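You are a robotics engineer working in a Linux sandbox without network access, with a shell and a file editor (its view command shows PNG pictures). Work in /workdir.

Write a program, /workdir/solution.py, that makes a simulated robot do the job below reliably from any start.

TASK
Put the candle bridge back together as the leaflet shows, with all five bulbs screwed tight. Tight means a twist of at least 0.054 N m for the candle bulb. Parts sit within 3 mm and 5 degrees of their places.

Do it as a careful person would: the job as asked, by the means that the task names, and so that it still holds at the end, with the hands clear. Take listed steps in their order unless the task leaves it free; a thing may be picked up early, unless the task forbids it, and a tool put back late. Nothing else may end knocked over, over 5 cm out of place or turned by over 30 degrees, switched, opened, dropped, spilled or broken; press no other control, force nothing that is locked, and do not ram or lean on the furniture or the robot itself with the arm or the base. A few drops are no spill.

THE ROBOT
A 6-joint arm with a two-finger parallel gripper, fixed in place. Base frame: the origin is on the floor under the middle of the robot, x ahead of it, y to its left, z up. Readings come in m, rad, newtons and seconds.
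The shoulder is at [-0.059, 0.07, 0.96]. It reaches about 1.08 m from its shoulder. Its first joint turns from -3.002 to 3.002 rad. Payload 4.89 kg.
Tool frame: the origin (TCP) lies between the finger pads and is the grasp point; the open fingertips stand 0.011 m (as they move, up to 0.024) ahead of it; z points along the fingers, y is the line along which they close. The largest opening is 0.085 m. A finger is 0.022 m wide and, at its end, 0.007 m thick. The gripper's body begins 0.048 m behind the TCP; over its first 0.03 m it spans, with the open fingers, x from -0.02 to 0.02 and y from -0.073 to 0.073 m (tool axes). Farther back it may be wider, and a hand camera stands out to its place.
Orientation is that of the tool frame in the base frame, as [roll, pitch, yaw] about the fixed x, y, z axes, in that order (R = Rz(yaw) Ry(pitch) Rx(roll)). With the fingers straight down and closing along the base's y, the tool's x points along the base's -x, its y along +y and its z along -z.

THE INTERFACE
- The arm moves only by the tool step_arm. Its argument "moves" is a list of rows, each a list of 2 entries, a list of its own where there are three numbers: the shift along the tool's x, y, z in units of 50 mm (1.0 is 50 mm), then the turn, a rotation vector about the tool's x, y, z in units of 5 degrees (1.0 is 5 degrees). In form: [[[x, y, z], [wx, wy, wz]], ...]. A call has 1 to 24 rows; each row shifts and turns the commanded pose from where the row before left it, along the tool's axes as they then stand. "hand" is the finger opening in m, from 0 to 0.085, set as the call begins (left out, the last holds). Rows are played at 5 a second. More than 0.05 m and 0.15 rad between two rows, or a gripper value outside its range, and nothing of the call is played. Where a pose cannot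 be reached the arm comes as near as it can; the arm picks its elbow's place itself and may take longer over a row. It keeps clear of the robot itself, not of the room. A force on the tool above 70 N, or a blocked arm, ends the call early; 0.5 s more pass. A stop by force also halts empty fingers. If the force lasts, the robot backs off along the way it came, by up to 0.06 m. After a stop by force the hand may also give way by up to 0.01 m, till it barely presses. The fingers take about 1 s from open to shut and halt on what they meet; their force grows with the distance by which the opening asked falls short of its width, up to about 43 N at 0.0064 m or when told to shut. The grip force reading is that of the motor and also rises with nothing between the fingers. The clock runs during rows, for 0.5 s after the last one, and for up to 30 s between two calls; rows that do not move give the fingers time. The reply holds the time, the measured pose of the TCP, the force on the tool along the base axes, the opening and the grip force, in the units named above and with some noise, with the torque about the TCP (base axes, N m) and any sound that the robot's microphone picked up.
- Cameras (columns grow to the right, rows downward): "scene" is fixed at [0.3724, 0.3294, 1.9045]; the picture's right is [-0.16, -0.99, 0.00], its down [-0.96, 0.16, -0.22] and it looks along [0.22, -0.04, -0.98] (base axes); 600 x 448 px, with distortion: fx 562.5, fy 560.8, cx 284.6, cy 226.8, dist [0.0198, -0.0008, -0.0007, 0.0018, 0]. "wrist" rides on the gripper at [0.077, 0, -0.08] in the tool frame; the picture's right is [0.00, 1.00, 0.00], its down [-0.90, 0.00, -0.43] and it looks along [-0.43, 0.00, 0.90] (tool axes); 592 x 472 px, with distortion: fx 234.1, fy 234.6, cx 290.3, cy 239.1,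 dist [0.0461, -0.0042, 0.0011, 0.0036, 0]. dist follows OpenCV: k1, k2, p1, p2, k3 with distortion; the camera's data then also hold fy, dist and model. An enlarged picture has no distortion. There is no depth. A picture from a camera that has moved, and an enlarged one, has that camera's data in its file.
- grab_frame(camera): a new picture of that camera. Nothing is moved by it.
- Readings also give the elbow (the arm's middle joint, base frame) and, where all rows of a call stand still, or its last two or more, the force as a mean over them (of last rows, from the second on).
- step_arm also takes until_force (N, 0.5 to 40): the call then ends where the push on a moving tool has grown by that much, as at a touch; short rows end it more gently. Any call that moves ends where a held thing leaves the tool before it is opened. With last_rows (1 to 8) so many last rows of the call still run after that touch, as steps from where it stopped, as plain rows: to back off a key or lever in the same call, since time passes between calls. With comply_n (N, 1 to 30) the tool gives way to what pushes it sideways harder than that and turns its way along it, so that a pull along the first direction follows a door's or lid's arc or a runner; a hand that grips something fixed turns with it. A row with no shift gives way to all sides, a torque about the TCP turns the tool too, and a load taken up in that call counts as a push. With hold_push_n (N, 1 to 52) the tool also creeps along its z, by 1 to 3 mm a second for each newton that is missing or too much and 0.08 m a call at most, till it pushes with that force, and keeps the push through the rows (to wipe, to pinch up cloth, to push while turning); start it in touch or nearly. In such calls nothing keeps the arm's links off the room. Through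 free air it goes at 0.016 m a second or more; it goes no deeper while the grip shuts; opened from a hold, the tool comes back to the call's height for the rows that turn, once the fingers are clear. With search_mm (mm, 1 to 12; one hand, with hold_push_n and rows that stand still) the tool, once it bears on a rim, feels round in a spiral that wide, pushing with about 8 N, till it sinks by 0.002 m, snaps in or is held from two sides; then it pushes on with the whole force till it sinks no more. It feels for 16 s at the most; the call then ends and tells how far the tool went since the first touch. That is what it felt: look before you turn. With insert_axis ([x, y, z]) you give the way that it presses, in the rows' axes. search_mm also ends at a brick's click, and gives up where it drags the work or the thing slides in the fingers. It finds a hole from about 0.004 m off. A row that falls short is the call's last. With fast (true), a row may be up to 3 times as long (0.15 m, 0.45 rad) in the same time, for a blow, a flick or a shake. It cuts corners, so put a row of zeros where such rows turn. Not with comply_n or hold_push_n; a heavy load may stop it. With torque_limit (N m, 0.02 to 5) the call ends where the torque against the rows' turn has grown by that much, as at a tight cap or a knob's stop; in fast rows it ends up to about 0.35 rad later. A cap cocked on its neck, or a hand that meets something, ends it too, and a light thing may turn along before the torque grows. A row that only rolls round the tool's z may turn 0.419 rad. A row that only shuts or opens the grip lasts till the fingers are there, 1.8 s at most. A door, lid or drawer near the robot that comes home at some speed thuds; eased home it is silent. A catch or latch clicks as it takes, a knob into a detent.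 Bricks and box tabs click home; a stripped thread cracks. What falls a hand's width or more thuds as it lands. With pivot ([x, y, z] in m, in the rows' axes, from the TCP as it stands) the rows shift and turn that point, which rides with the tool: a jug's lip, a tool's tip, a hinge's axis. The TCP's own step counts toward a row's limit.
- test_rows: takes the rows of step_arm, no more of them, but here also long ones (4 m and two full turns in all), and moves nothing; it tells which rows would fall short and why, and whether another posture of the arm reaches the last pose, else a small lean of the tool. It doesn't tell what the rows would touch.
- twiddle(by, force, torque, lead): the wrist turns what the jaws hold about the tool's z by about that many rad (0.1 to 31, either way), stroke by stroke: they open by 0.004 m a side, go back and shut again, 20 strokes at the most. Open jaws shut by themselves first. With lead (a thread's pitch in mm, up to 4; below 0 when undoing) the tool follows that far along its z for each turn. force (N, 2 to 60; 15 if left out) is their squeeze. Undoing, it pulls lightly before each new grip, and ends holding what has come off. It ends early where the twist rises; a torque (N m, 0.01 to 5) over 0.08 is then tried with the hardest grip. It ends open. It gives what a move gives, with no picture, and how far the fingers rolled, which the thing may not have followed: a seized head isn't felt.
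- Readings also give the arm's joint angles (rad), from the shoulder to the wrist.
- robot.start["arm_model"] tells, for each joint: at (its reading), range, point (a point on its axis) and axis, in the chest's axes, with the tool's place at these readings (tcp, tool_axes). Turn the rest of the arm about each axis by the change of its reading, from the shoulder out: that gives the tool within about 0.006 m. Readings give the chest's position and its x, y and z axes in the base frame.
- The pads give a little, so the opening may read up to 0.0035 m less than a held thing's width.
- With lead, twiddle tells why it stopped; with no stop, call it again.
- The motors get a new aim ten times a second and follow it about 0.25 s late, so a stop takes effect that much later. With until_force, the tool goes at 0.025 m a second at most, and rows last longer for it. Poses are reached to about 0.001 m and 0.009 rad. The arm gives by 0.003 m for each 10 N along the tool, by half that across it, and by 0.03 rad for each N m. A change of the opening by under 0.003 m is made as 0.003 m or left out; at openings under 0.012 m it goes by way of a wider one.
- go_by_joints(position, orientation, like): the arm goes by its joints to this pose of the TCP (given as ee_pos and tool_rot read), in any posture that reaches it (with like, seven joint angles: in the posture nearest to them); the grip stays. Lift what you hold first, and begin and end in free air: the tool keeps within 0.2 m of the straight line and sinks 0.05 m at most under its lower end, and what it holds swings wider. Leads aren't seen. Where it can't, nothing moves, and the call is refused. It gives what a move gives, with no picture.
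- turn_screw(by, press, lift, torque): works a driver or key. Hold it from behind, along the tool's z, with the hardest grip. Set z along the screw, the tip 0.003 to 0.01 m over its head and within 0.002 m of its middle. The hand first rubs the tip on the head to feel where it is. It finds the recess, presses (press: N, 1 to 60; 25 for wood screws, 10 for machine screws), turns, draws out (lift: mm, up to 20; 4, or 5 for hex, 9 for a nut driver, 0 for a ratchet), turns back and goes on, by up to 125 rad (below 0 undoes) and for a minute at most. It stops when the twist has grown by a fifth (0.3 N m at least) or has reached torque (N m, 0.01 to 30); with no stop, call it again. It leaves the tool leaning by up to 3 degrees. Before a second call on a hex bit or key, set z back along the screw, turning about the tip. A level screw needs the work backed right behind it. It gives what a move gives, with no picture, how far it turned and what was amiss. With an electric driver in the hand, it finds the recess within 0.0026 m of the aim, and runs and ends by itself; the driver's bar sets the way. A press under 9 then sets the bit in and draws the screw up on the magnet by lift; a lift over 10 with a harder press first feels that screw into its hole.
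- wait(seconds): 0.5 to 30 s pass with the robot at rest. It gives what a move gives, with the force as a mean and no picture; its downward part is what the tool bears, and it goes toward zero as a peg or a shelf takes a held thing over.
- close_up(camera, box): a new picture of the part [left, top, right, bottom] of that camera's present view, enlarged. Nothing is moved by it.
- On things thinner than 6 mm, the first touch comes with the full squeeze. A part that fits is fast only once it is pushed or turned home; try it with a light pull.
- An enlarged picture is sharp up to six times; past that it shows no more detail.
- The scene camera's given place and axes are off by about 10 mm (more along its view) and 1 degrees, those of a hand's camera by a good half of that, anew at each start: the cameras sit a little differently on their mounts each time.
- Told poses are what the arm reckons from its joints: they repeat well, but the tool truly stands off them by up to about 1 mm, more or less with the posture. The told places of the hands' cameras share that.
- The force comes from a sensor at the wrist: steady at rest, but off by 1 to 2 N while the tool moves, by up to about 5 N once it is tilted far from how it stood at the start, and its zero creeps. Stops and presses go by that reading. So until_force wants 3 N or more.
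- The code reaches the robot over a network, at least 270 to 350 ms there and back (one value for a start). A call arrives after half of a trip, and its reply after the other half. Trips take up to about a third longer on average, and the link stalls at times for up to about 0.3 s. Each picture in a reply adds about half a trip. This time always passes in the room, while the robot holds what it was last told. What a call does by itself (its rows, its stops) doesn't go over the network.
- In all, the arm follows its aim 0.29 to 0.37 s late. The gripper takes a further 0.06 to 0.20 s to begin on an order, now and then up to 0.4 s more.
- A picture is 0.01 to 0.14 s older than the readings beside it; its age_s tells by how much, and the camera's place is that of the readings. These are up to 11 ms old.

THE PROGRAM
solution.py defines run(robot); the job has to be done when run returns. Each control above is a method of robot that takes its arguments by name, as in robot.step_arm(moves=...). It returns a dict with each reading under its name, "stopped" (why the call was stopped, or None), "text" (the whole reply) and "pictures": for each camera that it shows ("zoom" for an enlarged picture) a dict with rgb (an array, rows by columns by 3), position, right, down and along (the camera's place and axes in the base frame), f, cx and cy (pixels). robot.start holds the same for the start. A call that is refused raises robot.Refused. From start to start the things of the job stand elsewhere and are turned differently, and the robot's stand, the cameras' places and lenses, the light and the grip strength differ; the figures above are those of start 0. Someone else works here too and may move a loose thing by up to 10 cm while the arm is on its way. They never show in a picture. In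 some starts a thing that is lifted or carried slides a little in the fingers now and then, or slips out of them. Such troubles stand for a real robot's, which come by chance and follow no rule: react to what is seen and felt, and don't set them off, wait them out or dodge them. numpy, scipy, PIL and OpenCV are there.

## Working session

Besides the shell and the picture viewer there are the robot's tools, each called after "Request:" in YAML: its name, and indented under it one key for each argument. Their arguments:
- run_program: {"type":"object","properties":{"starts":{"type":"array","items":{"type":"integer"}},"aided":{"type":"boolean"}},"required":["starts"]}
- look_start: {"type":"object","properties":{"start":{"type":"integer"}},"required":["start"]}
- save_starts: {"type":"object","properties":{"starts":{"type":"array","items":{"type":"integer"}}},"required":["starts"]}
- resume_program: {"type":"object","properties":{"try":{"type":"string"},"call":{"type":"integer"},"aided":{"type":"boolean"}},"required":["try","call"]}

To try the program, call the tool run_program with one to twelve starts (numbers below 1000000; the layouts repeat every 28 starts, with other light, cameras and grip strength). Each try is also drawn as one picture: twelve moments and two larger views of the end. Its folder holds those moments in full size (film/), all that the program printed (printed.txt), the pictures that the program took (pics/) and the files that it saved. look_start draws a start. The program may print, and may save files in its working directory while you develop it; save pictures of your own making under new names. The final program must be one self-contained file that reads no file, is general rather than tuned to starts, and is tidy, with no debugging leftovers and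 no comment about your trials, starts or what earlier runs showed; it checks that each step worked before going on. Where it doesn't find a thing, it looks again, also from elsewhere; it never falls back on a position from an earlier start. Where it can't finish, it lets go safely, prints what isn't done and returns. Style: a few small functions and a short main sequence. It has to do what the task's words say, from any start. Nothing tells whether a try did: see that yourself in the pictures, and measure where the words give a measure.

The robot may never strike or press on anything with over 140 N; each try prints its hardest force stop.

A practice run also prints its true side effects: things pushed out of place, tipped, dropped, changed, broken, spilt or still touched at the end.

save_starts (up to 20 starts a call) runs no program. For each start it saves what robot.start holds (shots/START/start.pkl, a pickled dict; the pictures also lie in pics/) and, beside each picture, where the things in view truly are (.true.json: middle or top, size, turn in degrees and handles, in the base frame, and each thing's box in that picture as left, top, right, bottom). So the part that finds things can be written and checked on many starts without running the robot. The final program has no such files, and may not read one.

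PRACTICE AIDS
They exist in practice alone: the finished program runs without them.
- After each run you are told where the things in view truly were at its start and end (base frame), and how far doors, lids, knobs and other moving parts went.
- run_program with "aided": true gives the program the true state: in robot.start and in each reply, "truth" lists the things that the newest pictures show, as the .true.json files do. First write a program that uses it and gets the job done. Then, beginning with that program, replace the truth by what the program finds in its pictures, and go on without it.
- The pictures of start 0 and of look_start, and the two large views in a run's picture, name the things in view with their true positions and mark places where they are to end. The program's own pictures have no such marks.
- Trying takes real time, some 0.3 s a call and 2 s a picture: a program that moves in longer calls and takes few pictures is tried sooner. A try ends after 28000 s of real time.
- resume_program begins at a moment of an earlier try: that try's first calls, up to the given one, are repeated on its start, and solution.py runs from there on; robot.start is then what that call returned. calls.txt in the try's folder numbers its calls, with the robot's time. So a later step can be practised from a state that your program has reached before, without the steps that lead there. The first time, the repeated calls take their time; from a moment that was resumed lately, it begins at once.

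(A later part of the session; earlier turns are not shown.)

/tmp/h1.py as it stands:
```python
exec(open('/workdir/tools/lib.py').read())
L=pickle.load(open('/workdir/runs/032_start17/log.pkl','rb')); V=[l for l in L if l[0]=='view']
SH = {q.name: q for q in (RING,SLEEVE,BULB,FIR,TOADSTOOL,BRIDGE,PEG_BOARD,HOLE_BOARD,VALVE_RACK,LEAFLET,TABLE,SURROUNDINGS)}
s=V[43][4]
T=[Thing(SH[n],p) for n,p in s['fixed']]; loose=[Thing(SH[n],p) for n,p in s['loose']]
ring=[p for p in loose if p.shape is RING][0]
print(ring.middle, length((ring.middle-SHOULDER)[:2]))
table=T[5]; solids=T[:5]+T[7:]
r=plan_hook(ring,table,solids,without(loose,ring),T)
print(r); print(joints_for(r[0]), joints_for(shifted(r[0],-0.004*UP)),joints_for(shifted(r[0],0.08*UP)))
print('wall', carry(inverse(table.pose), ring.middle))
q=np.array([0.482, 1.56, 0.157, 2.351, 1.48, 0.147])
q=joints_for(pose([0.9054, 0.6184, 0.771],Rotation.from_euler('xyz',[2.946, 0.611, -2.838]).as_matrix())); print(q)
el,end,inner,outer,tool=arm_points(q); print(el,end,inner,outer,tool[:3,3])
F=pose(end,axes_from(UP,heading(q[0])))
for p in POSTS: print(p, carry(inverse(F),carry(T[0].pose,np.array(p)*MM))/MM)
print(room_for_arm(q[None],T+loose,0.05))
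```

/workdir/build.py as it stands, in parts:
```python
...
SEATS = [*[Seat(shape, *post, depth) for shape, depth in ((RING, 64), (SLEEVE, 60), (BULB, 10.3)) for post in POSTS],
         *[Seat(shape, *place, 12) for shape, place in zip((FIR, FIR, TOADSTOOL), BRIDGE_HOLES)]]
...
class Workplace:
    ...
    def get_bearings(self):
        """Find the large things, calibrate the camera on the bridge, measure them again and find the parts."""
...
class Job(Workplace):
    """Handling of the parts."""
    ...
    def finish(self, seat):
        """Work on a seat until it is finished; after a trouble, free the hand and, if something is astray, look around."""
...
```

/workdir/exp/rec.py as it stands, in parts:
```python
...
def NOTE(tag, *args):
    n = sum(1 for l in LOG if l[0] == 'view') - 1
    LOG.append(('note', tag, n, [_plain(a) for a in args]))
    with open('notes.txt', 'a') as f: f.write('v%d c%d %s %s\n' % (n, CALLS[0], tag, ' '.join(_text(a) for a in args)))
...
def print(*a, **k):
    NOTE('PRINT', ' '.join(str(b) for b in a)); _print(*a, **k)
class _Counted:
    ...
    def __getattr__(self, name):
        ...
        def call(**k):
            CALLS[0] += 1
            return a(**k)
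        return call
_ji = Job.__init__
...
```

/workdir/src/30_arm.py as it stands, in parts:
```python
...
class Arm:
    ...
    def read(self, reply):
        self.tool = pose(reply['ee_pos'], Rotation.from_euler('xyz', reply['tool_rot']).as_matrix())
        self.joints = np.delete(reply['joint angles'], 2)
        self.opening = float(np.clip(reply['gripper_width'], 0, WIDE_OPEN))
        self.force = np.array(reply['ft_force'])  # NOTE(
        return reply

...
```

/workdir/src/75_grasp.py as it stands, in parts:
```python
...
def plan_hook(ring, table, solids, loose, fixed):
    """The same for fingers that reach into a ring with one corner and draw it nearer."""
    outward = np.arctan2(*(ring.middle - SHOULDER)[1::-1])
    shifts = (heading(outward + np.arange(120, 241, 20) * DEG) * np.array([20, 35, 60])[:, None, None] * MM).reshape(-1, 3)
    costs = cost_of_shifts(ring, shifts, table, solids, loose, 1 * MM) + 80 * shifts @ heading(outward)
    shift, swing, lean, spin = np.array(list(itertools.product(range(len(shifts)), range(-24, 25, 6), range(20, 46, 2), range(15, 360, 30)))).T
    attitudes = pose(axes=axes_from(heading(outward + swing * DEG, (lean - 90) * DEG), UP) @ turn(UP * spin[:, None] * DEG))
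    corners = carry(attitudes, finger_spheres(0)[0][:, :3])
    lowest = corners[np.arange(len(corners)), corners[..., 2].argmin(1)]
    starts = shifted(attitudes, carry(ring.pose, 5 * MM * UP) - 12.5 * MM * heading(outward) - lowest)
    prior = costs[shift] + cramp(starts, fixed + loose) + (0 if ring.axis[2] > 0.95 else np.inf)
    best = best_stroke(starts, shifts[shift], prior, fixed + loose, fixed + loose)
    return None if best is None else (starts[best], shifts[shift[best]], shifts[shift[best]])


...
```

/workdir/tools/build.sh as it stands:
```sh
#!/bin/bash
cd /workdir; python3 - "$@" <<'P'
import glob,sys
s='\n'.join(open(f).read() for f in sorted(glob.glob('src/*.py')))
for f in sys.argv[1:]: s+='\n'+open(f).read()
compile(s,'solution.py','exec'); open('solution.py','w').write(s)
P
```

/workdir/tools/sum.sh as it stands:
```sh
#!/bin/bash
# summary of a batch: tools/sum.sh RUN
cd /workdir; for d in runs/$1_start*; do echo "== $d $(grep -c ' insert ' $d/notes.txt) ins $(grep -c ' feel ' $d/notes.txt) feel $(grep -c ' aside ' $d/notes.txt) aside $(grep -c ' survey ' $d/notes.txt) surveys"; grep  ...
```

```bash
cd /workdir && python3 - <<'E'
p='src/75_grasp.py'; s=open(p).read()
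s=s.replace("range(-24, 25, 6), range(20, 46, 2), range(15, 360, 30)","range(-36, 37, 6), range(20, 50, 2), range(15, 360, 30)")
open(p,'w').write(s)
p='exp/rec.py'; s=open(p).read()
s=s.replace("""            return a(**k)
""","""            r = a(**k)
            for line in r['text'].split('\\n'):
                if any(w in line for w in ('leant', 'thud', 'crack', 'click', 'sound', 'heard')): NOTE('TEXT', line)
            return r
""")
open(p,'w').write(s)
E
sed -i 's/(PRINT|CRASH|sweep)/(PRINT|CRASH|sweep|TEXT|touch|drag)/' tools/sum.sh
python3 /tmp/h1.py | tail -12; cat /tmp/t30.py
```

```text
       [ 0.695, -0.186, -0.695,  0.77 ],
       [ 0.   ,  0.   ,  0.   ,  1.   ]]), array([-0.034, -0.05 ,  0.   ]), array([-0.034, -0.05 ,  0.   ]))
[ 0.563  1.574  0.228  2.572  1.824 -2.627] [ 0.563  1.584  0.218  2.572  1.824 -2.627] [ 0.563  1.432  0.318  2.521  1.824 -2.627]
wall [0.155 0.421 0.006]
[0.482 1.56  0.16  2.352 1.479 0.147]
[0.437 0.197 0.965] [0.78  0.377 0.907] [0.718 0.495 0.907] [0.789 0.533 0.966] [0.905 0.618 0.771]
(-140, 30, 108.8) [  1.259  -8.821 -58.437]
(140, 30, 108.8) [-128.656 -256.857  -58.437]
(-70, 30, 135.8) [-31.22  -70.83  -31.437]
(70, 30, 135.8) [ -96.177 -194.848  -31.437]
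(0, 30, 162.8) [ -63.698 -132.839   -4.437]
[-0.003]
"""offline walk through a layout with ideal motions"""
exec(open('/workdir/tools/lib.py').read())
import types
L={**pickle.load(open('/tmp/lay2aNone.pkl','rb')),**pickle.load(open('/tmp/lay2bNone.pkl','rb'))}
class Dry(Job):
    def __init__(self,k):
        fx,lo=L[k,None]; T=[Thing(SHAPES[n],p.copy()) for n,p in fx]
        self.bridge,self.boards,self.leaflet,self.table,self.furniture=T[0],T[1:4],T[4],T[5],T[5:7]
        self.loose=[Thing(SHAPES[n],p.copy()) for n,p in lo]; self.loose=[p for p in self.loose if self.on_the_table(p.middle)]
        self.filled,self.failed,self.dragged,self.finished,self.held=[],[],[],[],None; self.log=[]; self.ims=[]
        J=joints_for(pose(self.bridge.middle+0.25*UP,axes_from(-UP,-unit(self.bridge.middle*[1,1,0]))))
        self.arm=types.SimpleNamespace(tool=tool_at(J),joints=J,opening=0.085)
    def travel(self,goal,opening=None):
        arm=self.arm; load=self.held and carry(inverse(self.grip),self.held.hull)
        route(arm.joints,goal,max(arm.opening,opening or 0),self.things,load); arm.joints,arm.tool=goal,tool_at(goal)
        if opening is not None: arm.opening=opening
    def inspect(self,part): return part
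    def pick(self,part,g):
        tool=g.frame@g.grip; self.travel(joints_for(shifted(tool,LIFT*way_up(tool))),g.opening); self.loose.remove(part); self.held,self.grip=part.shape,g.grip; self.arm.opening=g.width; self.g=g
        self.room=room_for_arm(joints_for(tool[None]),self.things,0.05)[0]
    def put_aside(self):
        places=free_places(self.held,self.table,self.things); frame,_=release_aside(self.held,*places,self.grip,self.arm.opening,self.things,self.arm.tool)
        self.travel(joints_for(shifted(frame@self.grip,LIFT*UP))); self.log.append('A%s%.1f'%(self.held.name.split()[-1][0],self.g.cost))
        if self.held in(BULB,SLEEVE) and frame[2,2]<0.95:
            frame=pose(frame[:3,3]*[1,1,0]+(self.table.pose[2,3]+self.held.high[0])*UP,axes_from(unit(frame[:3,2]*[1,1,0]),UP))
        self.loose.append(Thing(self.held,frame)); self.held=None
    def insert(self,seat):
        frame,_=release_on_seat(seat,self.bridge,self.grip,self.arm.opening,self.things,self.arm.tool)
        self.travel(joints_for(pose(seat.frame(self.bridge,-HOVER)[:3,3],frame[:3,:3])@self.grip))
        if self.g.cost>5 or self.room<0.02: self.log.append('%s%.1f/%d'%(self.held.name.split()[-1][0],self.g.cost,self.room*1e3))
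        self.held=None; self.filled.append(seat); self.finished.append(seat)
    def drag(self,part,start,stroke,shift):
        self.travel(joints_for(shifted(start,LIFT*UP)),0); self.dragged.append(part.middle)
        self.ims.append(topview(self.things+[Thing(part.shape,shifted(part.pose,shift))],part.middle+shift/2,0.12,300,[start,shifted(start,stroke)],0))
        self.log.append('DRAG(%s %d,t%d,r%d)'%(part.shape.name[-4:],length(shift)*1e3+.5,tilt(start)/DEG+.5,room_for_arm(joints_for(start[None]),self.things,0.05)[0]*1e3)); part.pose=shifted(part.pose,shift)
    def sweep(self,start,stroke):
        part=min(self.loose,key=lambda p:length(p.middle-start[:3,3])); self.ims.append(topview(self.things,part.middle+stroke/2,0.12,300,[start,shifted(start,stroke)],0))
        self.log.append('SWEEP(%s %d)'%(part.shape.name,length(stroke)*1e3)); part.pose=shifted(part.pose,stroke)
if __name__=='__main__':
  ims=[];lab=[]
  for k in eval(sys.argv[1]):
    j=Dry(k); t=time.time()
    for seat in SEATS:
        for i in range(8):
            if seat in j.finished: break
            try: j.work_on(seat)
            except Trouble as e:
                j.log.append('!! %s: %s'%(seat,e)); j.held=None
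                for p in j.loose:
                    if p.shape is seat.shape: j.ims.append(topview(j.things,p.middle,0.12,300))
                break
        else: j.log.append('!! LOOP %s'%str(seat))
    print(k,'%.0fs'%(time.time()-t),' '.join(j.log),flush=True); ims+=j.ims; lab+=[k]*len(j.ims)
  if ims: sheet(ims,4,sys.argv[2],labels=lab)
```

```bash
cd /workdir && python3 tools/resume.py 032_start17 42 && cat > exp/e17.py <<'E'
def main(robot):
    job = Job(robot); job.get_bearings()
    try: job.finish(SEATS[4])
    except Trouble as t: print(t)
run = main
E
tools/build.sh exp/state.py exp/e17.py exp/rec.py; (python3 /tmp/t30.py "range(0,28,2)" /tmp/d1.png > /tmp/d1.txt 2>&1 &) ; (python3 /tmp/t30.py "range(1,28,2)" /tmp/d2.png > /tmp/d2.txt 2>&1 &) ; sleep 1
```

```text
032_start17 call 112
```

Request:
resume_program:
  try: "032_start17"
  call: 112

```text
start 17: the program ran to its end; ended at 399 s after 28 calls; force stops 0; side effects: none; picture: runs/035_start17/film.png
truly, at the start (base frame, m): candle bridge middle [0.755, 0.23, 0.821], turned -90.0 degrees; drip ring middle [0.645, 0.433, 0.755], turned 167.0 degrees; candle sleeve middle [0.673, 0.637, 0.77], turned -122.0 degrees; drip ring middle [0.85, 0.574, 0.758], turned -75.0 degrees; candle sleeve middle [0.712, 0.503, 0.782], turned 172.0 degrees; drip ring middle [0.922, 0.622, 0.746], turned 6.0 degrees; candle sleeve middle [0.521, 0.537, 0.77], turned -69.0 degrees; drip ring middle [0.599, 0.278, 0.746], turned -74.0 degrees; candle sleeve middle [0.88, 0.376, 0.77], turned 116.0 degrees; drip ring middle [0.866, 0.512, 0.754], turned -83.0 degrees; candle sleeve middle [0.539, 0.631, 0.77], turned 9.0 degrees; fir tree middle [0.542, 0.077, 0.777], turned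 90.0 degrees; toadstool middle [0.538, -0.137, 0.768], turned 159.0 degrees; fir tree middle [0.6, 0.119, 0.777], turned 58.0 degrees; candle bulb middle [0.862, -0.012, 0.748], turned -109.0 degrees; candle bulb middle [0.856, 0.054, 0.748], turned -136.0 degrees
truly, at the end (base frame, m): candle bridge middle [0.755, 0.23, 0.821], turned -90.0 degrees; drip ring middle [0.785, 0.3, 0.818], turned 165.0 degrees; candle sleeve middle [0.673, 0.637, 0.77], turned -122.0 degrees; drip ring middle [0.785, 0.09, 0.791], turned -7.0 degrees; candle sleeve middle [0.712, 0.503, 0.782], turned 172.0 degrees; drip ring middle [0.785, 0.23, 0.845], turned 7.0 degrees; candle sleeve middle [0.521, 0.537, 0.77], turned -69.0 degrees; drip ring middle [0.785, 0.37, 0.791], turned -51.0 degrees; candle sleeve middle [0.88, 0.376, 0.77], turned 116.0 degrees; drip ring middle [0.785, 0.16, 0.818], turned -3.0 degrees; candle sleeve middle [0.539, 0.631, 0.77], turned 9.0 degrees; fir tree middle [0.542, 0.077, 0.777], turned 90.0 degrees; toadstool middle [0.538, -0.137, 0.768], turned 159.0 degrees; fir tree middle [0.6, 0.119, 0.777], turned 58.0 degrees; candle bulb middle [0.862, -0.012, 0.748], turned -109.0 degrees; candle bulb middle [0.856, 0.054, 0.748], turned -136.0 degrees
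real 53 cpu 3 calls 28
```

```bash
cd /workdir && cut -c1-220 runs/035_start17/notes.txt; sleep 200; cat /tmp/d1.txt /tmp/d2.txt
```

```text
v1 c4 inspect <ring [922 622 745] t0> [<ring [922 622 745] t0>] []
v1 c6 touch <ring [922 622 745] t0> stopped in row 8: FORCE 3.22 (-0.10 1.00 1.00) (-59.84 4.37 0.00) 44.00
v1 c7 pressed (-0.10 0.40 2.40)
v1 c9 drag None (-59.41 4.73 2.52) (-59.84 4.37 0.00) (0.70 1.00 0.60)
v3 c15 inspect <ring [863 627 745] t0> [<ring [868 622 745] t0>] []
v3 c15 plan cost 2.5 tilt 30/30 w 39.4+5.0
v4 c17 pre <ring [868 621 745] t0> 0.95 (0.05 -0.21 0.00)
v4 c19 grip None 0.32 39.30 39.40 (-0.60 0.30 0.60)
v5 c23 held <ring [788 229 932] t0> 0.93 (-0.13 -0.19 -0.40) 0.13
v6 c24 slid (0.81) (-0.32 -0.16 0.00)
v6 c24 bridge <bridge [755 230 822] t0>
v6 c25 insert None 63.06 64.00 (0.13 0.60) (0.60 1.20 2.60)
v7 c28 slid (0.78) (0.08 0.16 0.00)
v7 c28 bridge <bridge [755 230 822] t0>
v7 c28 sits <ring [785 230 844] t0> 1.00 (0.19 0.38 0.66) 0.06
0 18s b5.5/50 Ab1.3 Ab2.5
2 22s Ab2.2 Ab2.5 DRAG(bulb 7,t0,r50) Ab4.9
4 19s b5.0/12 Ab1.5 Ab5.4
6 15s Ab0.8 Ab0.7
8 18s Ab3.5 Ab2.8
10 31s Ab0.7 DRAG(bulb 10,t0,r50) b5.8/50 DRAG(bulb 7,t0,r50) Ab3.6
12 19s Ab4.3 Ab4.6
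14 16s b5.1/6 b5.3/11 Ab1.3 Ab1.4
16 41s DRAG(bulb 5,t0,r50) Ab2.7 SWEEP(candle bulb 93) b5.7/50 DRAG(bulb 5,t0,r43) Ab6.3
18 13s 
20 46s DRAG(ring 60,t28,r6) r3.4/16 b4.8/15 Ab4.0 SWEEP(candle bulb 121) Ab1.7 DRAG(bulb 3,t0,r22) SWEEP(candle bulb 53) SWEEP(candle bulb 124) b5.6/15 SWEEP(fir tree 121)
22 17s Ab1.8 Ab2.8 Ab2.0
1 20s Ab3.6 Ab3.3
3 14s Ab4.0
5 23s At2.9 DRAG(bulb 7,t0,r50) b5.5/50
7 14s DRAG(ring 60,t44,r17) b4.7/5
9 17s Ab1.7 Ab2.6 Ab1.6 t6.3/20
11 33s b4.1/18 Ab1.9 DRAG(bulb 5,t0,r50) Ab4.5 Ab1.7
13 18s Ab1.2 SWEEP(candle bulb 193) Ab1.4
15 18s b5.5/50 Ab2.7 Ab3.8 Ab1.5
17 26s DRAG(ring 60,t46,r7) Ab1.2 Ab1.2 Ab1.4 Ab5.1 Ab3.8
Traceback (most recent call last):
  File "/tmp/t30.py", line 42, in <module>
    j=Dry(k); t=time.time()
  File "/tmp/t30.py", line 7, in __init__
    fx,lo=L[k,None]; T=[Thing(SHAPES[n],p.copy()) for n,p in fx]
          ~^^^^^^^^
KeyError: (19, None)
```

```bash
cd /workdir && tools/build.sh exp/rec.py; (python3 /tmp/t30.py "range(21,28,2)" /tmp/d2.png > /tmp/d2.txt 2>&1 &) ; sleep 1
```

```text
(no output)
```

Request:
run_program:
  starts: [73,76,77,58]

```text
start 73: the program ran to its end; ended at 1780 s after 481 calls; force stops 0; side effects: none; picture: runs/036_start73/film.png
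truly, at the start (base frame, m): candle bridge middle [0.755, 0.23, 0.821], turned -90.0 degrees; drip ring middle [0.645, 0.433, 0.755], turned 167.0 degrees; candle sleeve middle [0.673, 0.637, 0.77], turned -122.0 degrees; drip ring middle [0.85, 0.574, 0.758], turned -75.0 degrees; candle sleeve middle [0.712, 0.503, 0.782], turned 172.0 degrees; drip ring middle [0.922, 0.622, 0.746], turned 6.0 degrees; candle sleeve middle [0.521, 0.537, 0.77], turned -69.0 degrees; drip ring middle [0.599, 0.278, 0.746], turned -74.0 degrees; candle sleeve middle [0.88, 0.376, 0.77], turned 116.0 degrees; drip ring middle [0.866, 0.512, 0.754], turned -83.0 degrees; candle sleeve middle [0.539, 0.631, 0.77], turned 9.0 degrees; fir tree middle [0.542, 0.077, 0.777], turned 90.0 degrees; toadstool middle [0.538, -0.137, 0.768], turned 159.0 degrees; fir tree middle [0.6, 0.119, 0.777], turned 58.0 degrees; candle bulb middle [0.862, -0.012, 0.748], turned -109.0 degrees; candle bulb middle [0.856, 0.054, 0.748], turned -136.0 degrees
truly, at the end (base frame, m): candle bridge middle [0.755, 0.23, 0.821], turned -90.0 degrees; drip ring middle [0.785, 0.3, 0.818], turned 163.0 degrees; candle sleeve middle [0.785, 0.3, 0.846], turned -120.0 degrees; drip ring middle [0.785, 0.09, 0.791], turned -45.0 degrees; candle sleeve middle [0.786, 0.09, 0.819], turned 176.0 degrees; drip ring middle [0.785, 0.23, 0.845], turned -3.0 degrees; candle sleeve middle [0.785, 0.23, 0.873], turned -73.0 degrees; drip ring middle [0.785, 0.37, 0.791], turned -79.0 degrees; candle sleeve middle [0.785, 0.37, 0.819], turned 116.0 degrees; drip ring middle [0.785, 0.16, 0.818], turned 8.0 degrees; candle sleeve middle [0.786, 0.16, 0.846], turned 5.0 degrees; fir tree middle [0.723, 0.335, 0.785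], turned -124.0 degrees; toadstool middle [0.723, 0.23, 0.776], turned -94.0 degrees; fir tree middle [0.723, 0.125, 0.785], turned 147.0 degrees; candle bulb middle [0.785, 0.16, 0.891], turned -33.0 degrees; candle bulb middle [0.785, 0.3, 0.891], turned 103.0 degrees
the candle bridge is together and its bulbs are tight
real 1873 cpu 77 calls 481

start 76: the program ran to its end; ended at 2000 s after 550 calls; force stops 0; side effects: none; picture: runs/036_start76/film.png
truly, at the start (base frame, m): candle bridge middle [0.23, 0.645, 0.821], turned 180.0 degrees; drip ring middle [0.661, 0.748, 0.746], turned 15.0 degrees; candle sleeve middle [0.434, 0.772, 0.782], turned -157.0 degrees; drip ring middle [0.243, 0.864, 0.746], turned 11.0 degrees; candle sleeve middle [0.654, 0.554, 0.77], turned 138.0 degrees; drip ring middle [0.435, 0.541, 0.758], turned 147.0 degrees; candle sleeve middle [0.441, 0.882, 0.77], turned -67.0 degrees; drip ring middle [0.342, 0.797, 0.746], turned -41.0 degrees; candle sleeve middle [0.38, 0.505, 0.77], turned -89.0 degrees; drip ring middle [0.251, 0.525, 0.746], turned 67.0 degrees; candle sleeve middle [0.609, 0.531, 0.77], turned -127.0 degrees; fir tree middle [-0.085, 0.878, 0.777], turned -57.0 degrees; toadstool middle [0.27, 0.799, 0.768], turned 135.0 degrees; fir tree middle [-0.158, 0.59, 0.755], turned 4.0 degrees; candle bulb middle [0.029, 0.594, 0.748], turned 83.0 degrees; candle bulb middle [-0.116, 0.547, 0.748], turned 5.0 degrees
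truly, at the end (base frame, m): candle bridge middle [0.228, 0.644, 0.821], turned 180.0 degrees; drip ring middle [0.228, 0.614, 0.845], turned 20.0 degrees; candle sleeve middle [0.088, 0.614, 0.819], turned -157.0 degrees; drip ring middle [0.298, 0.614, 0.818], turned 14.0 degrees; candle sleeve middle [0.158, 0.614, 0.846], turned 142.0 degrees; drip ring middle [0.158, 0.614, 0.818], turned -160.0 degrees; candle sleeve middle [0.368, 0.614, 0.819], turned 24.0 degrees; drip ring middle [0.088, 0.615, 0.791], turned -38.0 degrees; candle sleeve middle [0.298, 0.614, 0.846], turned -83.0 degrees; drip ring middle [0.368, 0.614, 0.791], turned 5.0 degrees; candle sleeve middle [0.228, 0.614, 0.873], turned -130.0 degrees; fir tree middle [0.333, 0.676, 0.785], turned 62.0 degrees; toadstool middle [0.228, 0.676, 0.776], turned -108.0 degrees; fir tree middle [0.123, 0.676, 0.785], turned -177.0 degrees; candle bulb middle [0.228, 0.614, 0.918], turned 109.0 degrees; candle bulb middle [0.298, 0.614, 0.891], turned 68.0 degrees
the candle bridge is together and its bulbs are tight
real 2003 cpu 117 calls 550

start 77: the program ran to its end; ended at 1662 s after 463 calls; force stops 0; side effects: none; picture: runs/036_start77/film.png
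truly, at the start (base frame, m): candle bridge middle [0.555, 0.23, 0.821], turned -90.0 degrees; drip ring middle [0.36, 0.345, 0.746], turned 150.0 degrees; candle sleeve middle [0.425, 0.377, 0.77], turned 56.0 degrees; drip ring middle [0.368, 0.607, 0.754], turned -161.0 degrees; candle sleeve middle [0.623, 0.479, 0.782], turned 128.0 degrees; drip ring middle [0.439, 0.264, 0.746], turned -47.0 degrees; candle sleeve middle [0.682, 0.306, 0.77], turned 129.0 degrees; drip ring middle [0.711, 0.528, 0.746], turned -149.0 degrees; candle sleeve middle [0.684, 0.403, 0.77], turned 8.0 degrees; drip ring middle [0.73, 0.632, 0.746], turned 179.0 degrees; candle sleeve middle [0.642, 0.396, 0.77], turned 79.0 degrees; fir tree middle [0.426, 0.075, 0.777], turned -130.0 degrees; toadstool middle [0.353, 0.072, 0.768], turned 121.0 degrees; fir tree middle [0.728, -0.152, 0.777], turned -99.0 degrees; candle bulb middle [0.451, -0.02, 0.777], turned -111.0 degrees; candle bulb middle [0.314, 0.175, 0.748], turned -126.0 degrees
truly, at the end (base frame, m): candle bridge middle [0.555, 0.23, 0.821], turned -90.0 degrees; drip ring middle [0.585, 0.37, 0.791], turned 149.0 degrees; candle sleeve middle [0.585, 0.091, 0.819], turned 53.0 degrees; drip ring middle [0.585, 0.23, 0.845], turned -156.0 degrees; candle sleeve middle [0.585, 0.3, 0.846], turned 127.0 degrees; drip ring middle [0.585, 0.16, 0.818], turned -54.0 degrees; candle sleeve middle [0.585, 0.37, 0.819], turned 128.0 degrees; drip ring middle [0.586, 0.09, 0.791], turned -171.0 degrees; candle sleeve middle [0.585, 0.23, 0.873], turned 8.0 degrees; drip ring middle [0.585, 0.3, 0.818], turned 100.0 degrees; candle sleeve middle [0.586, 0.161, 0.846], turned 67.0 degrees; fir tree middle [0.523,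 0.125, 0.785], turned 103.0 degrees; toadstool middle [0.523, 0.231, 0.776], turned -101.0 degrees; fir tree middle [0.523, 0.335, 0.785], turned -34.0 degrees; candle bulb middle [0.585, 0.37, 0.864], turned -112.0 degrees; candle bulb middle [0.585, 0.16, 0.891], turned -73.0 degrees
candle bulb at +70 mm: the candle bulb does not go in
the candle bridge is together and its bulbs are tight
real 1903 cpu 74 calls 463

start 58: the program ran to its end; ended at 1865 s after 624 calls; force stops 0; side effects: none; picture: runs/036_start58/film.png
truly, at the start (base frame, m): candle bridge middle [0.691, 0.179, 0.821], turned -91.0 degrees; drip ring middle [0.684, 0.642, 0.746], turned 133.0 degrees; candle sleeve middle [0.759, 0.583, 0.77], turned -47.0 degrees; drip ring middle [0.853, 0.462, 0.746], turned 17.0 degrees; candle sleeve middle [0.503, 0.207, 0.77], turned 159.0 degrees; drip ring middle [0.617, 0.403, 0.758], turned -37.0 degrees; candle sleeve middle [0.788, 0.356, 0.77], turned -151.0 degrees; drip ring middle [0.579, 0.236, 0.746], turned -133.0 degrees; candle sleeve middle [0.811, 0.543, 0.77], turned 50.0 degrees; drip ring middle [0.554, 0.316, 0.746], turned 65.0 degrees; candle sleeve middle [0.844, 0.366, 0.77], turned 161.0 degrees; fir tree middle [0.514, 0.063, 0.777], turned 151.0 degrees; toadstool middle [0.828, 0.008, 0.768], turned -22.0 degrees; fir tree middle [0.844, -0.14, 0.777], turned -114.0 degrees; candle bulb middle [0.497, -0.167, 0.748], turned -100.0 degrees; candle bulb middle [0.604, 0.02, 0.748], turned -139.0 degrees
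truly, at the end (base frame, m): candle bridge middle [0.628, 0.365, 0.821], turned -151.0 degrees; drip ring middle [0.52, 0.272, 0.791], turned 78.0 degrees; candle sleeve middle [0.52, 0.271, 0.819], turned -116.0 degrees; drip ring middle [0.704, 0.373, 0.818], turned -64.0 degrees; candle sleeve middle [0.766, 0.407, 0.819], turned 99.0 degrees; drip ring middle [0.643, 0.339, 0.845], turned -97.0 degrees; candle sleeve middle [0.642, 0.34, 0.873], turned 151.0 degrees; drip ring middle [0.582, 0.305, 0.818], turned 173.0 degrees; candle sleeve middle [0.704, 0.373, 0.846], turned -2.0 degrees; drip ring middle [0.765, 0.407, 0.791], turned 40.0 degrees; candle sleeve middle [0.582, 0.305, 0.846], turned 89.0 degrees; fir tree middle [0.514, 0.063, 0.777], turned 151.0 degrees; toadstool middle [0.828, 0.008, 0.768], turned -22.0 degrees; fir tree middle [0.844, -0.14, 0.777], turned -114.0 degrees; candle bulb middle [0.497, -0.167, 0.748], turned -100.0 degrees; candle bulb middle [0.549, 0.194, 0.748], turned -112.0 degrees
drip ring at +0 mm: the fingers did not get hold of the drip ring
drip ring at +0 mm: the drip ring is not where it was
drip ring at +0 mm: no drip ring is in view
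candle bulb at +140 mm: the bridge is not where it was
candle bulb at +140 mm: stopped in row 13: the held thing left the tool; the commanded pose is now the measured one
candle bulb at +140 mm: the candle bulb has slipped out of the fingers
candle bulb at +140 mm: the bridge is not where it was
candle bulb at +140 mm: the bridge is not where it was
candle bulb at +140 mm: the arm fell short
candle bulb at +140 mm: the arm fell short
candle bulb at +140 mm: the arm fell short
candle bulb at +140 mm: the arm fell short
candle bulb at +140 mm: the arm fell short
candle bulb at +140 mm: the arm fell short
candle bulb at +140 mm: the bridge is not where it was
candle bulb at +140 mm: the arm fell short
candle bulb at +140 mm: the arm fell short
candle bulb at +140 mm: the bridge is not where it was
candle bulb at +140 mm: the arm fell short
giving up on the candle bulb at +140 mm
not done: candle bulb at +140 mm, candle bulb at -70 mm, candle bulb at +70 mm, candle bulb at +0 mm, fir tree at -105 mm, fir tree at +105 mm, toadstool at +0 mm
real 1996 cpu 206 calls 624
```

```bash
cd /workdir && cat /tmp/d2.txt; tools/sum.sh 036 | head -60; grep -n -m1 -B32 -A12 "bridge is not where" runs/036_start58/notes.txt | cut -c1-200
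```

```text
21 17s Ab1.8 Ab1.8
23 24s s6.1/3 Ab1.9 Ab1.6 Ab3.6
25 17s b4.0/19 Ab1.3 Ab1.4 Ab2.2
27 29s Ab2.2 Ab2.0 Ab6.2 At1.1
== runs/036_start58 15 ins 3 feel 8 aside 6 surveys
v41 c112 PRINT drip ring at +0 mm: the fingers did not get hold of the drip ring
v43 c116 PRINT drip ring at +0 mm: the drip ring is not where it was
v43 c116 PRINT drip ring at +0 mm: no drip ring is in view
v106 c295 PRINT candle bulb at +140 mm: the bridge is not where it was
v106 c297 PRINT candle bulb at +140 mm: stopped in row 13: the held thing left the tool
v106 c298 PRINT candle bulb at +140 mm: the candle bulb has slipped out of the fingers
v123 c338 PRINT candle bulb at +140 mm: the bridge is not where it was
v148 c395 PRINT candle bulb at +140 mm: the bridge is not where it was
v167 c443 PRINT candle bulb at +140 mm: the arm fell short
v167 c444 PRINT candle bulb at +140 mm: the arm fell short
v172 c464 PRINT candle bulb at +140 mm: the arm fell short
v172 c465 PRINT candle bulb at +140 mm: the arm fell short
v175 c481 PRINT candle bulb at +140 mm: the arm fell short
v175 c482 PRINT candle bulb at +140 mm: the arm fell short
v182 c503 PRINT candle bulb at +140 mm: the bridge is not where it was
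v199 c548 PRINT candle bulb at +140 mm: the arm fell short
v199 c549 PRINT candle bulb at +140 mm: the arm fell short
v208 c574 PRINT candle bulb at +140 mm: the bridge is not where it was
v225 c620 PRINT candle bulb at +140 mm: the arm fell short
v225 c620 PRINT giving up on the candle bulb at +140 mm
v225 c623 TEXT heard: thud
v225 c624 PRINT not done: candle bulb at +140 mm, candle bulb at -70 mm, candle bulb at +70 mm, candle bulb at +0 mm, fir tree at -105 mm, fir tree at +105 mm, toadstool 
== runs/036_start73 18 ins 1 feel 5 aside 0 surveys
v44 c116 touch <ring [922 621 746] t0> stopped in row 10: FORCE 3.12 (0.90 -3.50 0.70) (-59.84 4.43 0.00) 46.00
v44 c119 drag None (-60.27 4.05 2.42) (-59.84 4.43 0.00) (0.80 -3.50 2.90)
v155 c481 PRINT the candle bridge is together and its bulbs are tight
== runs/036_start76 18 ins 0 feel 3 aside 3 surveys
v42 c111 touch <ring [662 748 746] t0> stopped in row 9: FORCE 3.57 (1.70 -0.60 2.00) (-37.60 -46.75 0.00) 28.00
v42 c114 drag None (-37.46 -47.83 2.87) (-37.60 -46.75 0.00) (1.60 -0.20 0.00)
v107 c325 sweep None (0.60 121.26 0.50) (-0.10 121.00 0.00) (2.10 -0.60 0.60)
v117 c350 sweep None (-0.42 61.31 0.24) (0.03 61.00 0.00) (1.90 -0.80 0.30)
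v135 c400 touch <bulb [ 22 755 746] t90> stopped in row 11: FORCE 0.39 (1.90 -0.20 1.10) (2.98 0.38 -0.00) 0.00
v135 c402 drag None (5.74 0.93 0.69) (5.95 0.76 0.00) (1.60 0.60 4.50)
v154 c472 sweep None (-21.84 -118.33 -0.03) (-21.01 -119.16 0.00) (2.10 -0.80 0.20)
v179 c550 PRINT the candle bridge is together and its bulbs are tight
== runs/036_start77 22 ins 4 feel 3 aside 0 surveys
v117 c349 PRINT candle bulb at +70 mm: the candle bulb does not go in
v153 c463 PRINT the candle bridge is together and its bulbs are tight
133-v93 c255 slid (0.68 0.65 0.52) (0.07 1.12 0.00)
134-v93 c255 bridge <bridge [690 180 821] t0>
135-v93 c255 sits <bulb [726 319 869] t0> 0.91 (0.41 -0.31 6.46) 0.31
136-v94 c257 slid (0.66 0.69 0.60) (-0.69 -0.72 0.00)
137-v94 c257 bridge <bridge [689 180 822] t0>
138-v94 c259 twiddle None 18.33 875.40
139-v94 c260 twiddle the twist at the wrist rose to the torque asked for 0.16 875.40
140-v94 c261 twiddle the twist at the wrist rose to the torque asked for 0.02 875.40
141-v95 c264 slid (0.73) (0.09 -0.12 0.00)
142-v95 c264 bridge <bridge [689 180 822] t0>
143-v95 c264 sits <bulb [725 318 864] t1> 1.04 (0.63 -0.33 0.91) 0.61
144-v97 c268 inspect <bulb [852 -40 746] t89> [<toadstool [829   8 768] t1> <bulb [851 -42 747] t89>] []
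145-v97 c268 plan cost 2.1 tilt 29/60 w 15.2+5.0
146-v98 c270 pre <bulb [850 -42 747] t89> 0.96 (-0.31 0.06 0.00)
147-v98 c272 grip None 0.27 15.20 15.20 (-0.90 0.40 0.20)
148-v99 c276 held <bulb [715  41 896] t1> 0.90 (-0.31 0.07 1.24) 1.59
149-v100 c277 slid (0.51 0.48 0.37) (1.49 -0.79 -0.00)
150-v100 c277 bridge <bridge [691 180 822] t0>
151-v100 c278 insert stopped in row 7: FORCE -2.29 8.00 (-0.24 -0.15) (0.20 -2.10 0.50)
152-v100 c279 feel stopped in row 1: it sank and bears again, or is held from two sides 2.81 (3.26 -2.15) (0.20 -2.40 0.00)
153-v101 c282 held <bulb [715  40 895] t1> 0.89 (-0.28 0.05 0.30) 1.30
154-v102 c283 slid (0.50 0.48 0.42) (-0.53 1.49 0.00)
155-v102 c283 bridge <bridge [691 182 822] t0>
156-v102 c284 insert stopped in row 7: FORCE -2.45 8.00 (0.07 -0.27) (-0.40 -1.40 0.80)
157-v102 c285 feel stopped in row 1: it sank and bears again, or is held from two sides 2.65 (3.77 -1.77) (0.80 -1.80 -0.30)
158-v103 c288 held <bulb [714  41 895] t2> 0.89 (-0.02 0.04 0.07) 1.38
159-v104 c289 slid (0.46 0.47 0.40) (0.48 2.38 0.00)
160-v104 c289 bridge <bridge [691 184 822] t0>
161-v104 c290 insert stopped in row 7: FORCE -2.27 8.00 (0.37 -0.38) (0.00 -2.30 0.90)
162-v104 c291 feel stopped in row 1: it sank and bears again, or is held from two sides 2.93 (1.47 -3.78) (3.00 -1.00 -0.60)
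163-v105 c294 held <bulb [715  42 895] t5> 0.66 (-0.32 -0.02 0.68) 5.05
164-v106 c295 slid (0.24 0.28 0.22) (2.46 3.69 0.00)
165:v106 c295 PRINT candle bulb at +140 mm: the bridge is not where it was
166-v106 c297 PRINT candle bulb at +140 mm: stopped in row 13: the held thing left the tool
167-v106 c298 PRINT candle bulb at +140 mm: the candle bulb has slipped out of the fingers
168-v112 c310 large candle bridge 0.58 0.32
169-v114 c314 hole <bulb [542 245 864] t3> 0.09 0.53
170-v114 c314 survey False [<tree [ 843 -143  776] t1> <toadstool [826   9 767] t0> <bulb [605  23 745] t90> <bulb [ 689 -198  746] t90> <bulb [ 496 -165  746] t90> <bulb [542 245 864] t3>]
171-v116 c318 inspect <bulb [605  23 745] t90> [<bulb [603  21 746] t90>] []
172-v116 c318 plan cost 3.2 tilt 40/50 w 15.2+5.0
173-v117 c321 pre <bulb [603  20 746] t90> 0.98 (0.57 -0.70 0.00)
174-v117 c323 grip None 0.58 15.20 15.20 (0.90 -1.20 2.80)
175-v118 c328 held <bulb [544 243 896] t1> 0.88 (0.76 0.15 -1.64) 1.09
176-v119 c329 slid (0.11 0.27 0.36) (2.14 6.05 0.00)
177-v119 c329 bridge <bridge [642 357 822] t0>
```

View /workdir/runs/036_start58/film.png

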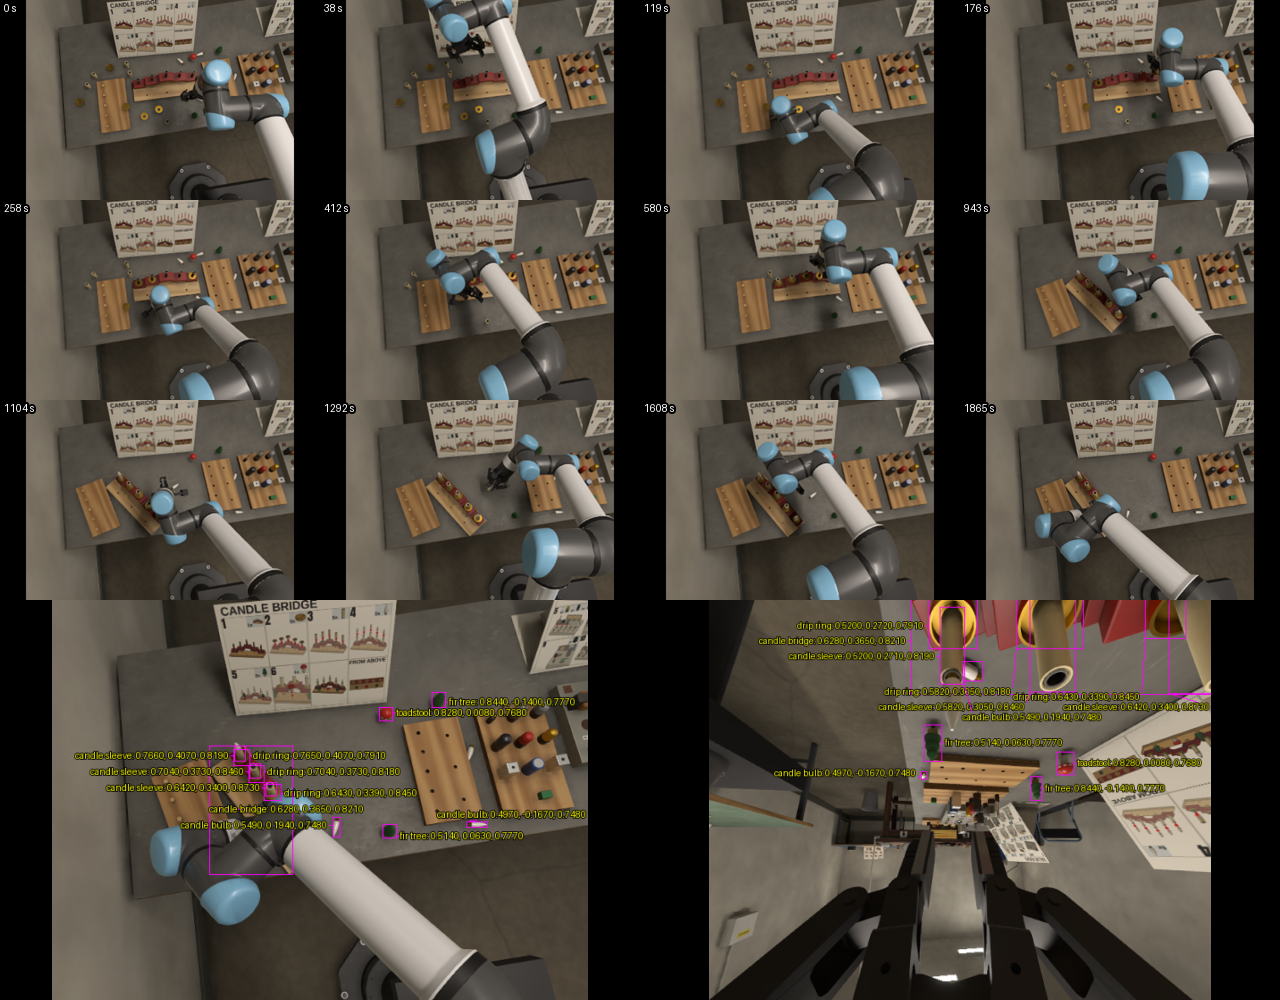

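```bash
cd /workdir && cat /tmp/s.py; python3 /tmp/s.py 036_start58 "[93,99,100,102,104,105,106,107,108]" 3 430; sed -n 274,300p runs/036_start58/calls.txt | tr '\n' ';'
```

```text
exec(open('/workdir/tools/lib.py').read())
show(sys.argv[1],eval(sys.argv[2]),cols=int(sys.argv[3]) if len(sys.argv)>3 else 3,size=int(sys.argv[4]) if len(sys.argv)>4 else 440)
274 823.3 s step_arm;275 828.6 s step_arm;276 828.9 s close_up;277 829.4 s close_up;278 832.1 s step_arm;279 841.7 s step_arm;280 844.2 s step_arm;281 845.8 s step_arm;282 846.1 s close_up;283 846.6 s close_up;284 849.3 s step_arm;285 861.2 s step_arm;286 863.8 s step_arm;287 865.4 s step_arm;288 865.7 s close_up;289 866.1 s close_up;290 868.9 s step_arm;291 880.1 s step_arm;292 882.6 s step_arm;293 884.1 s step_arm;294 884.4 s close_up;295 886.1 s close_up;296 891.1 s step_arm;297 894.7 s step_arm;298 899.4 s step_arm;299 903.3 s step_arm;300 903.7 s close_up;
```

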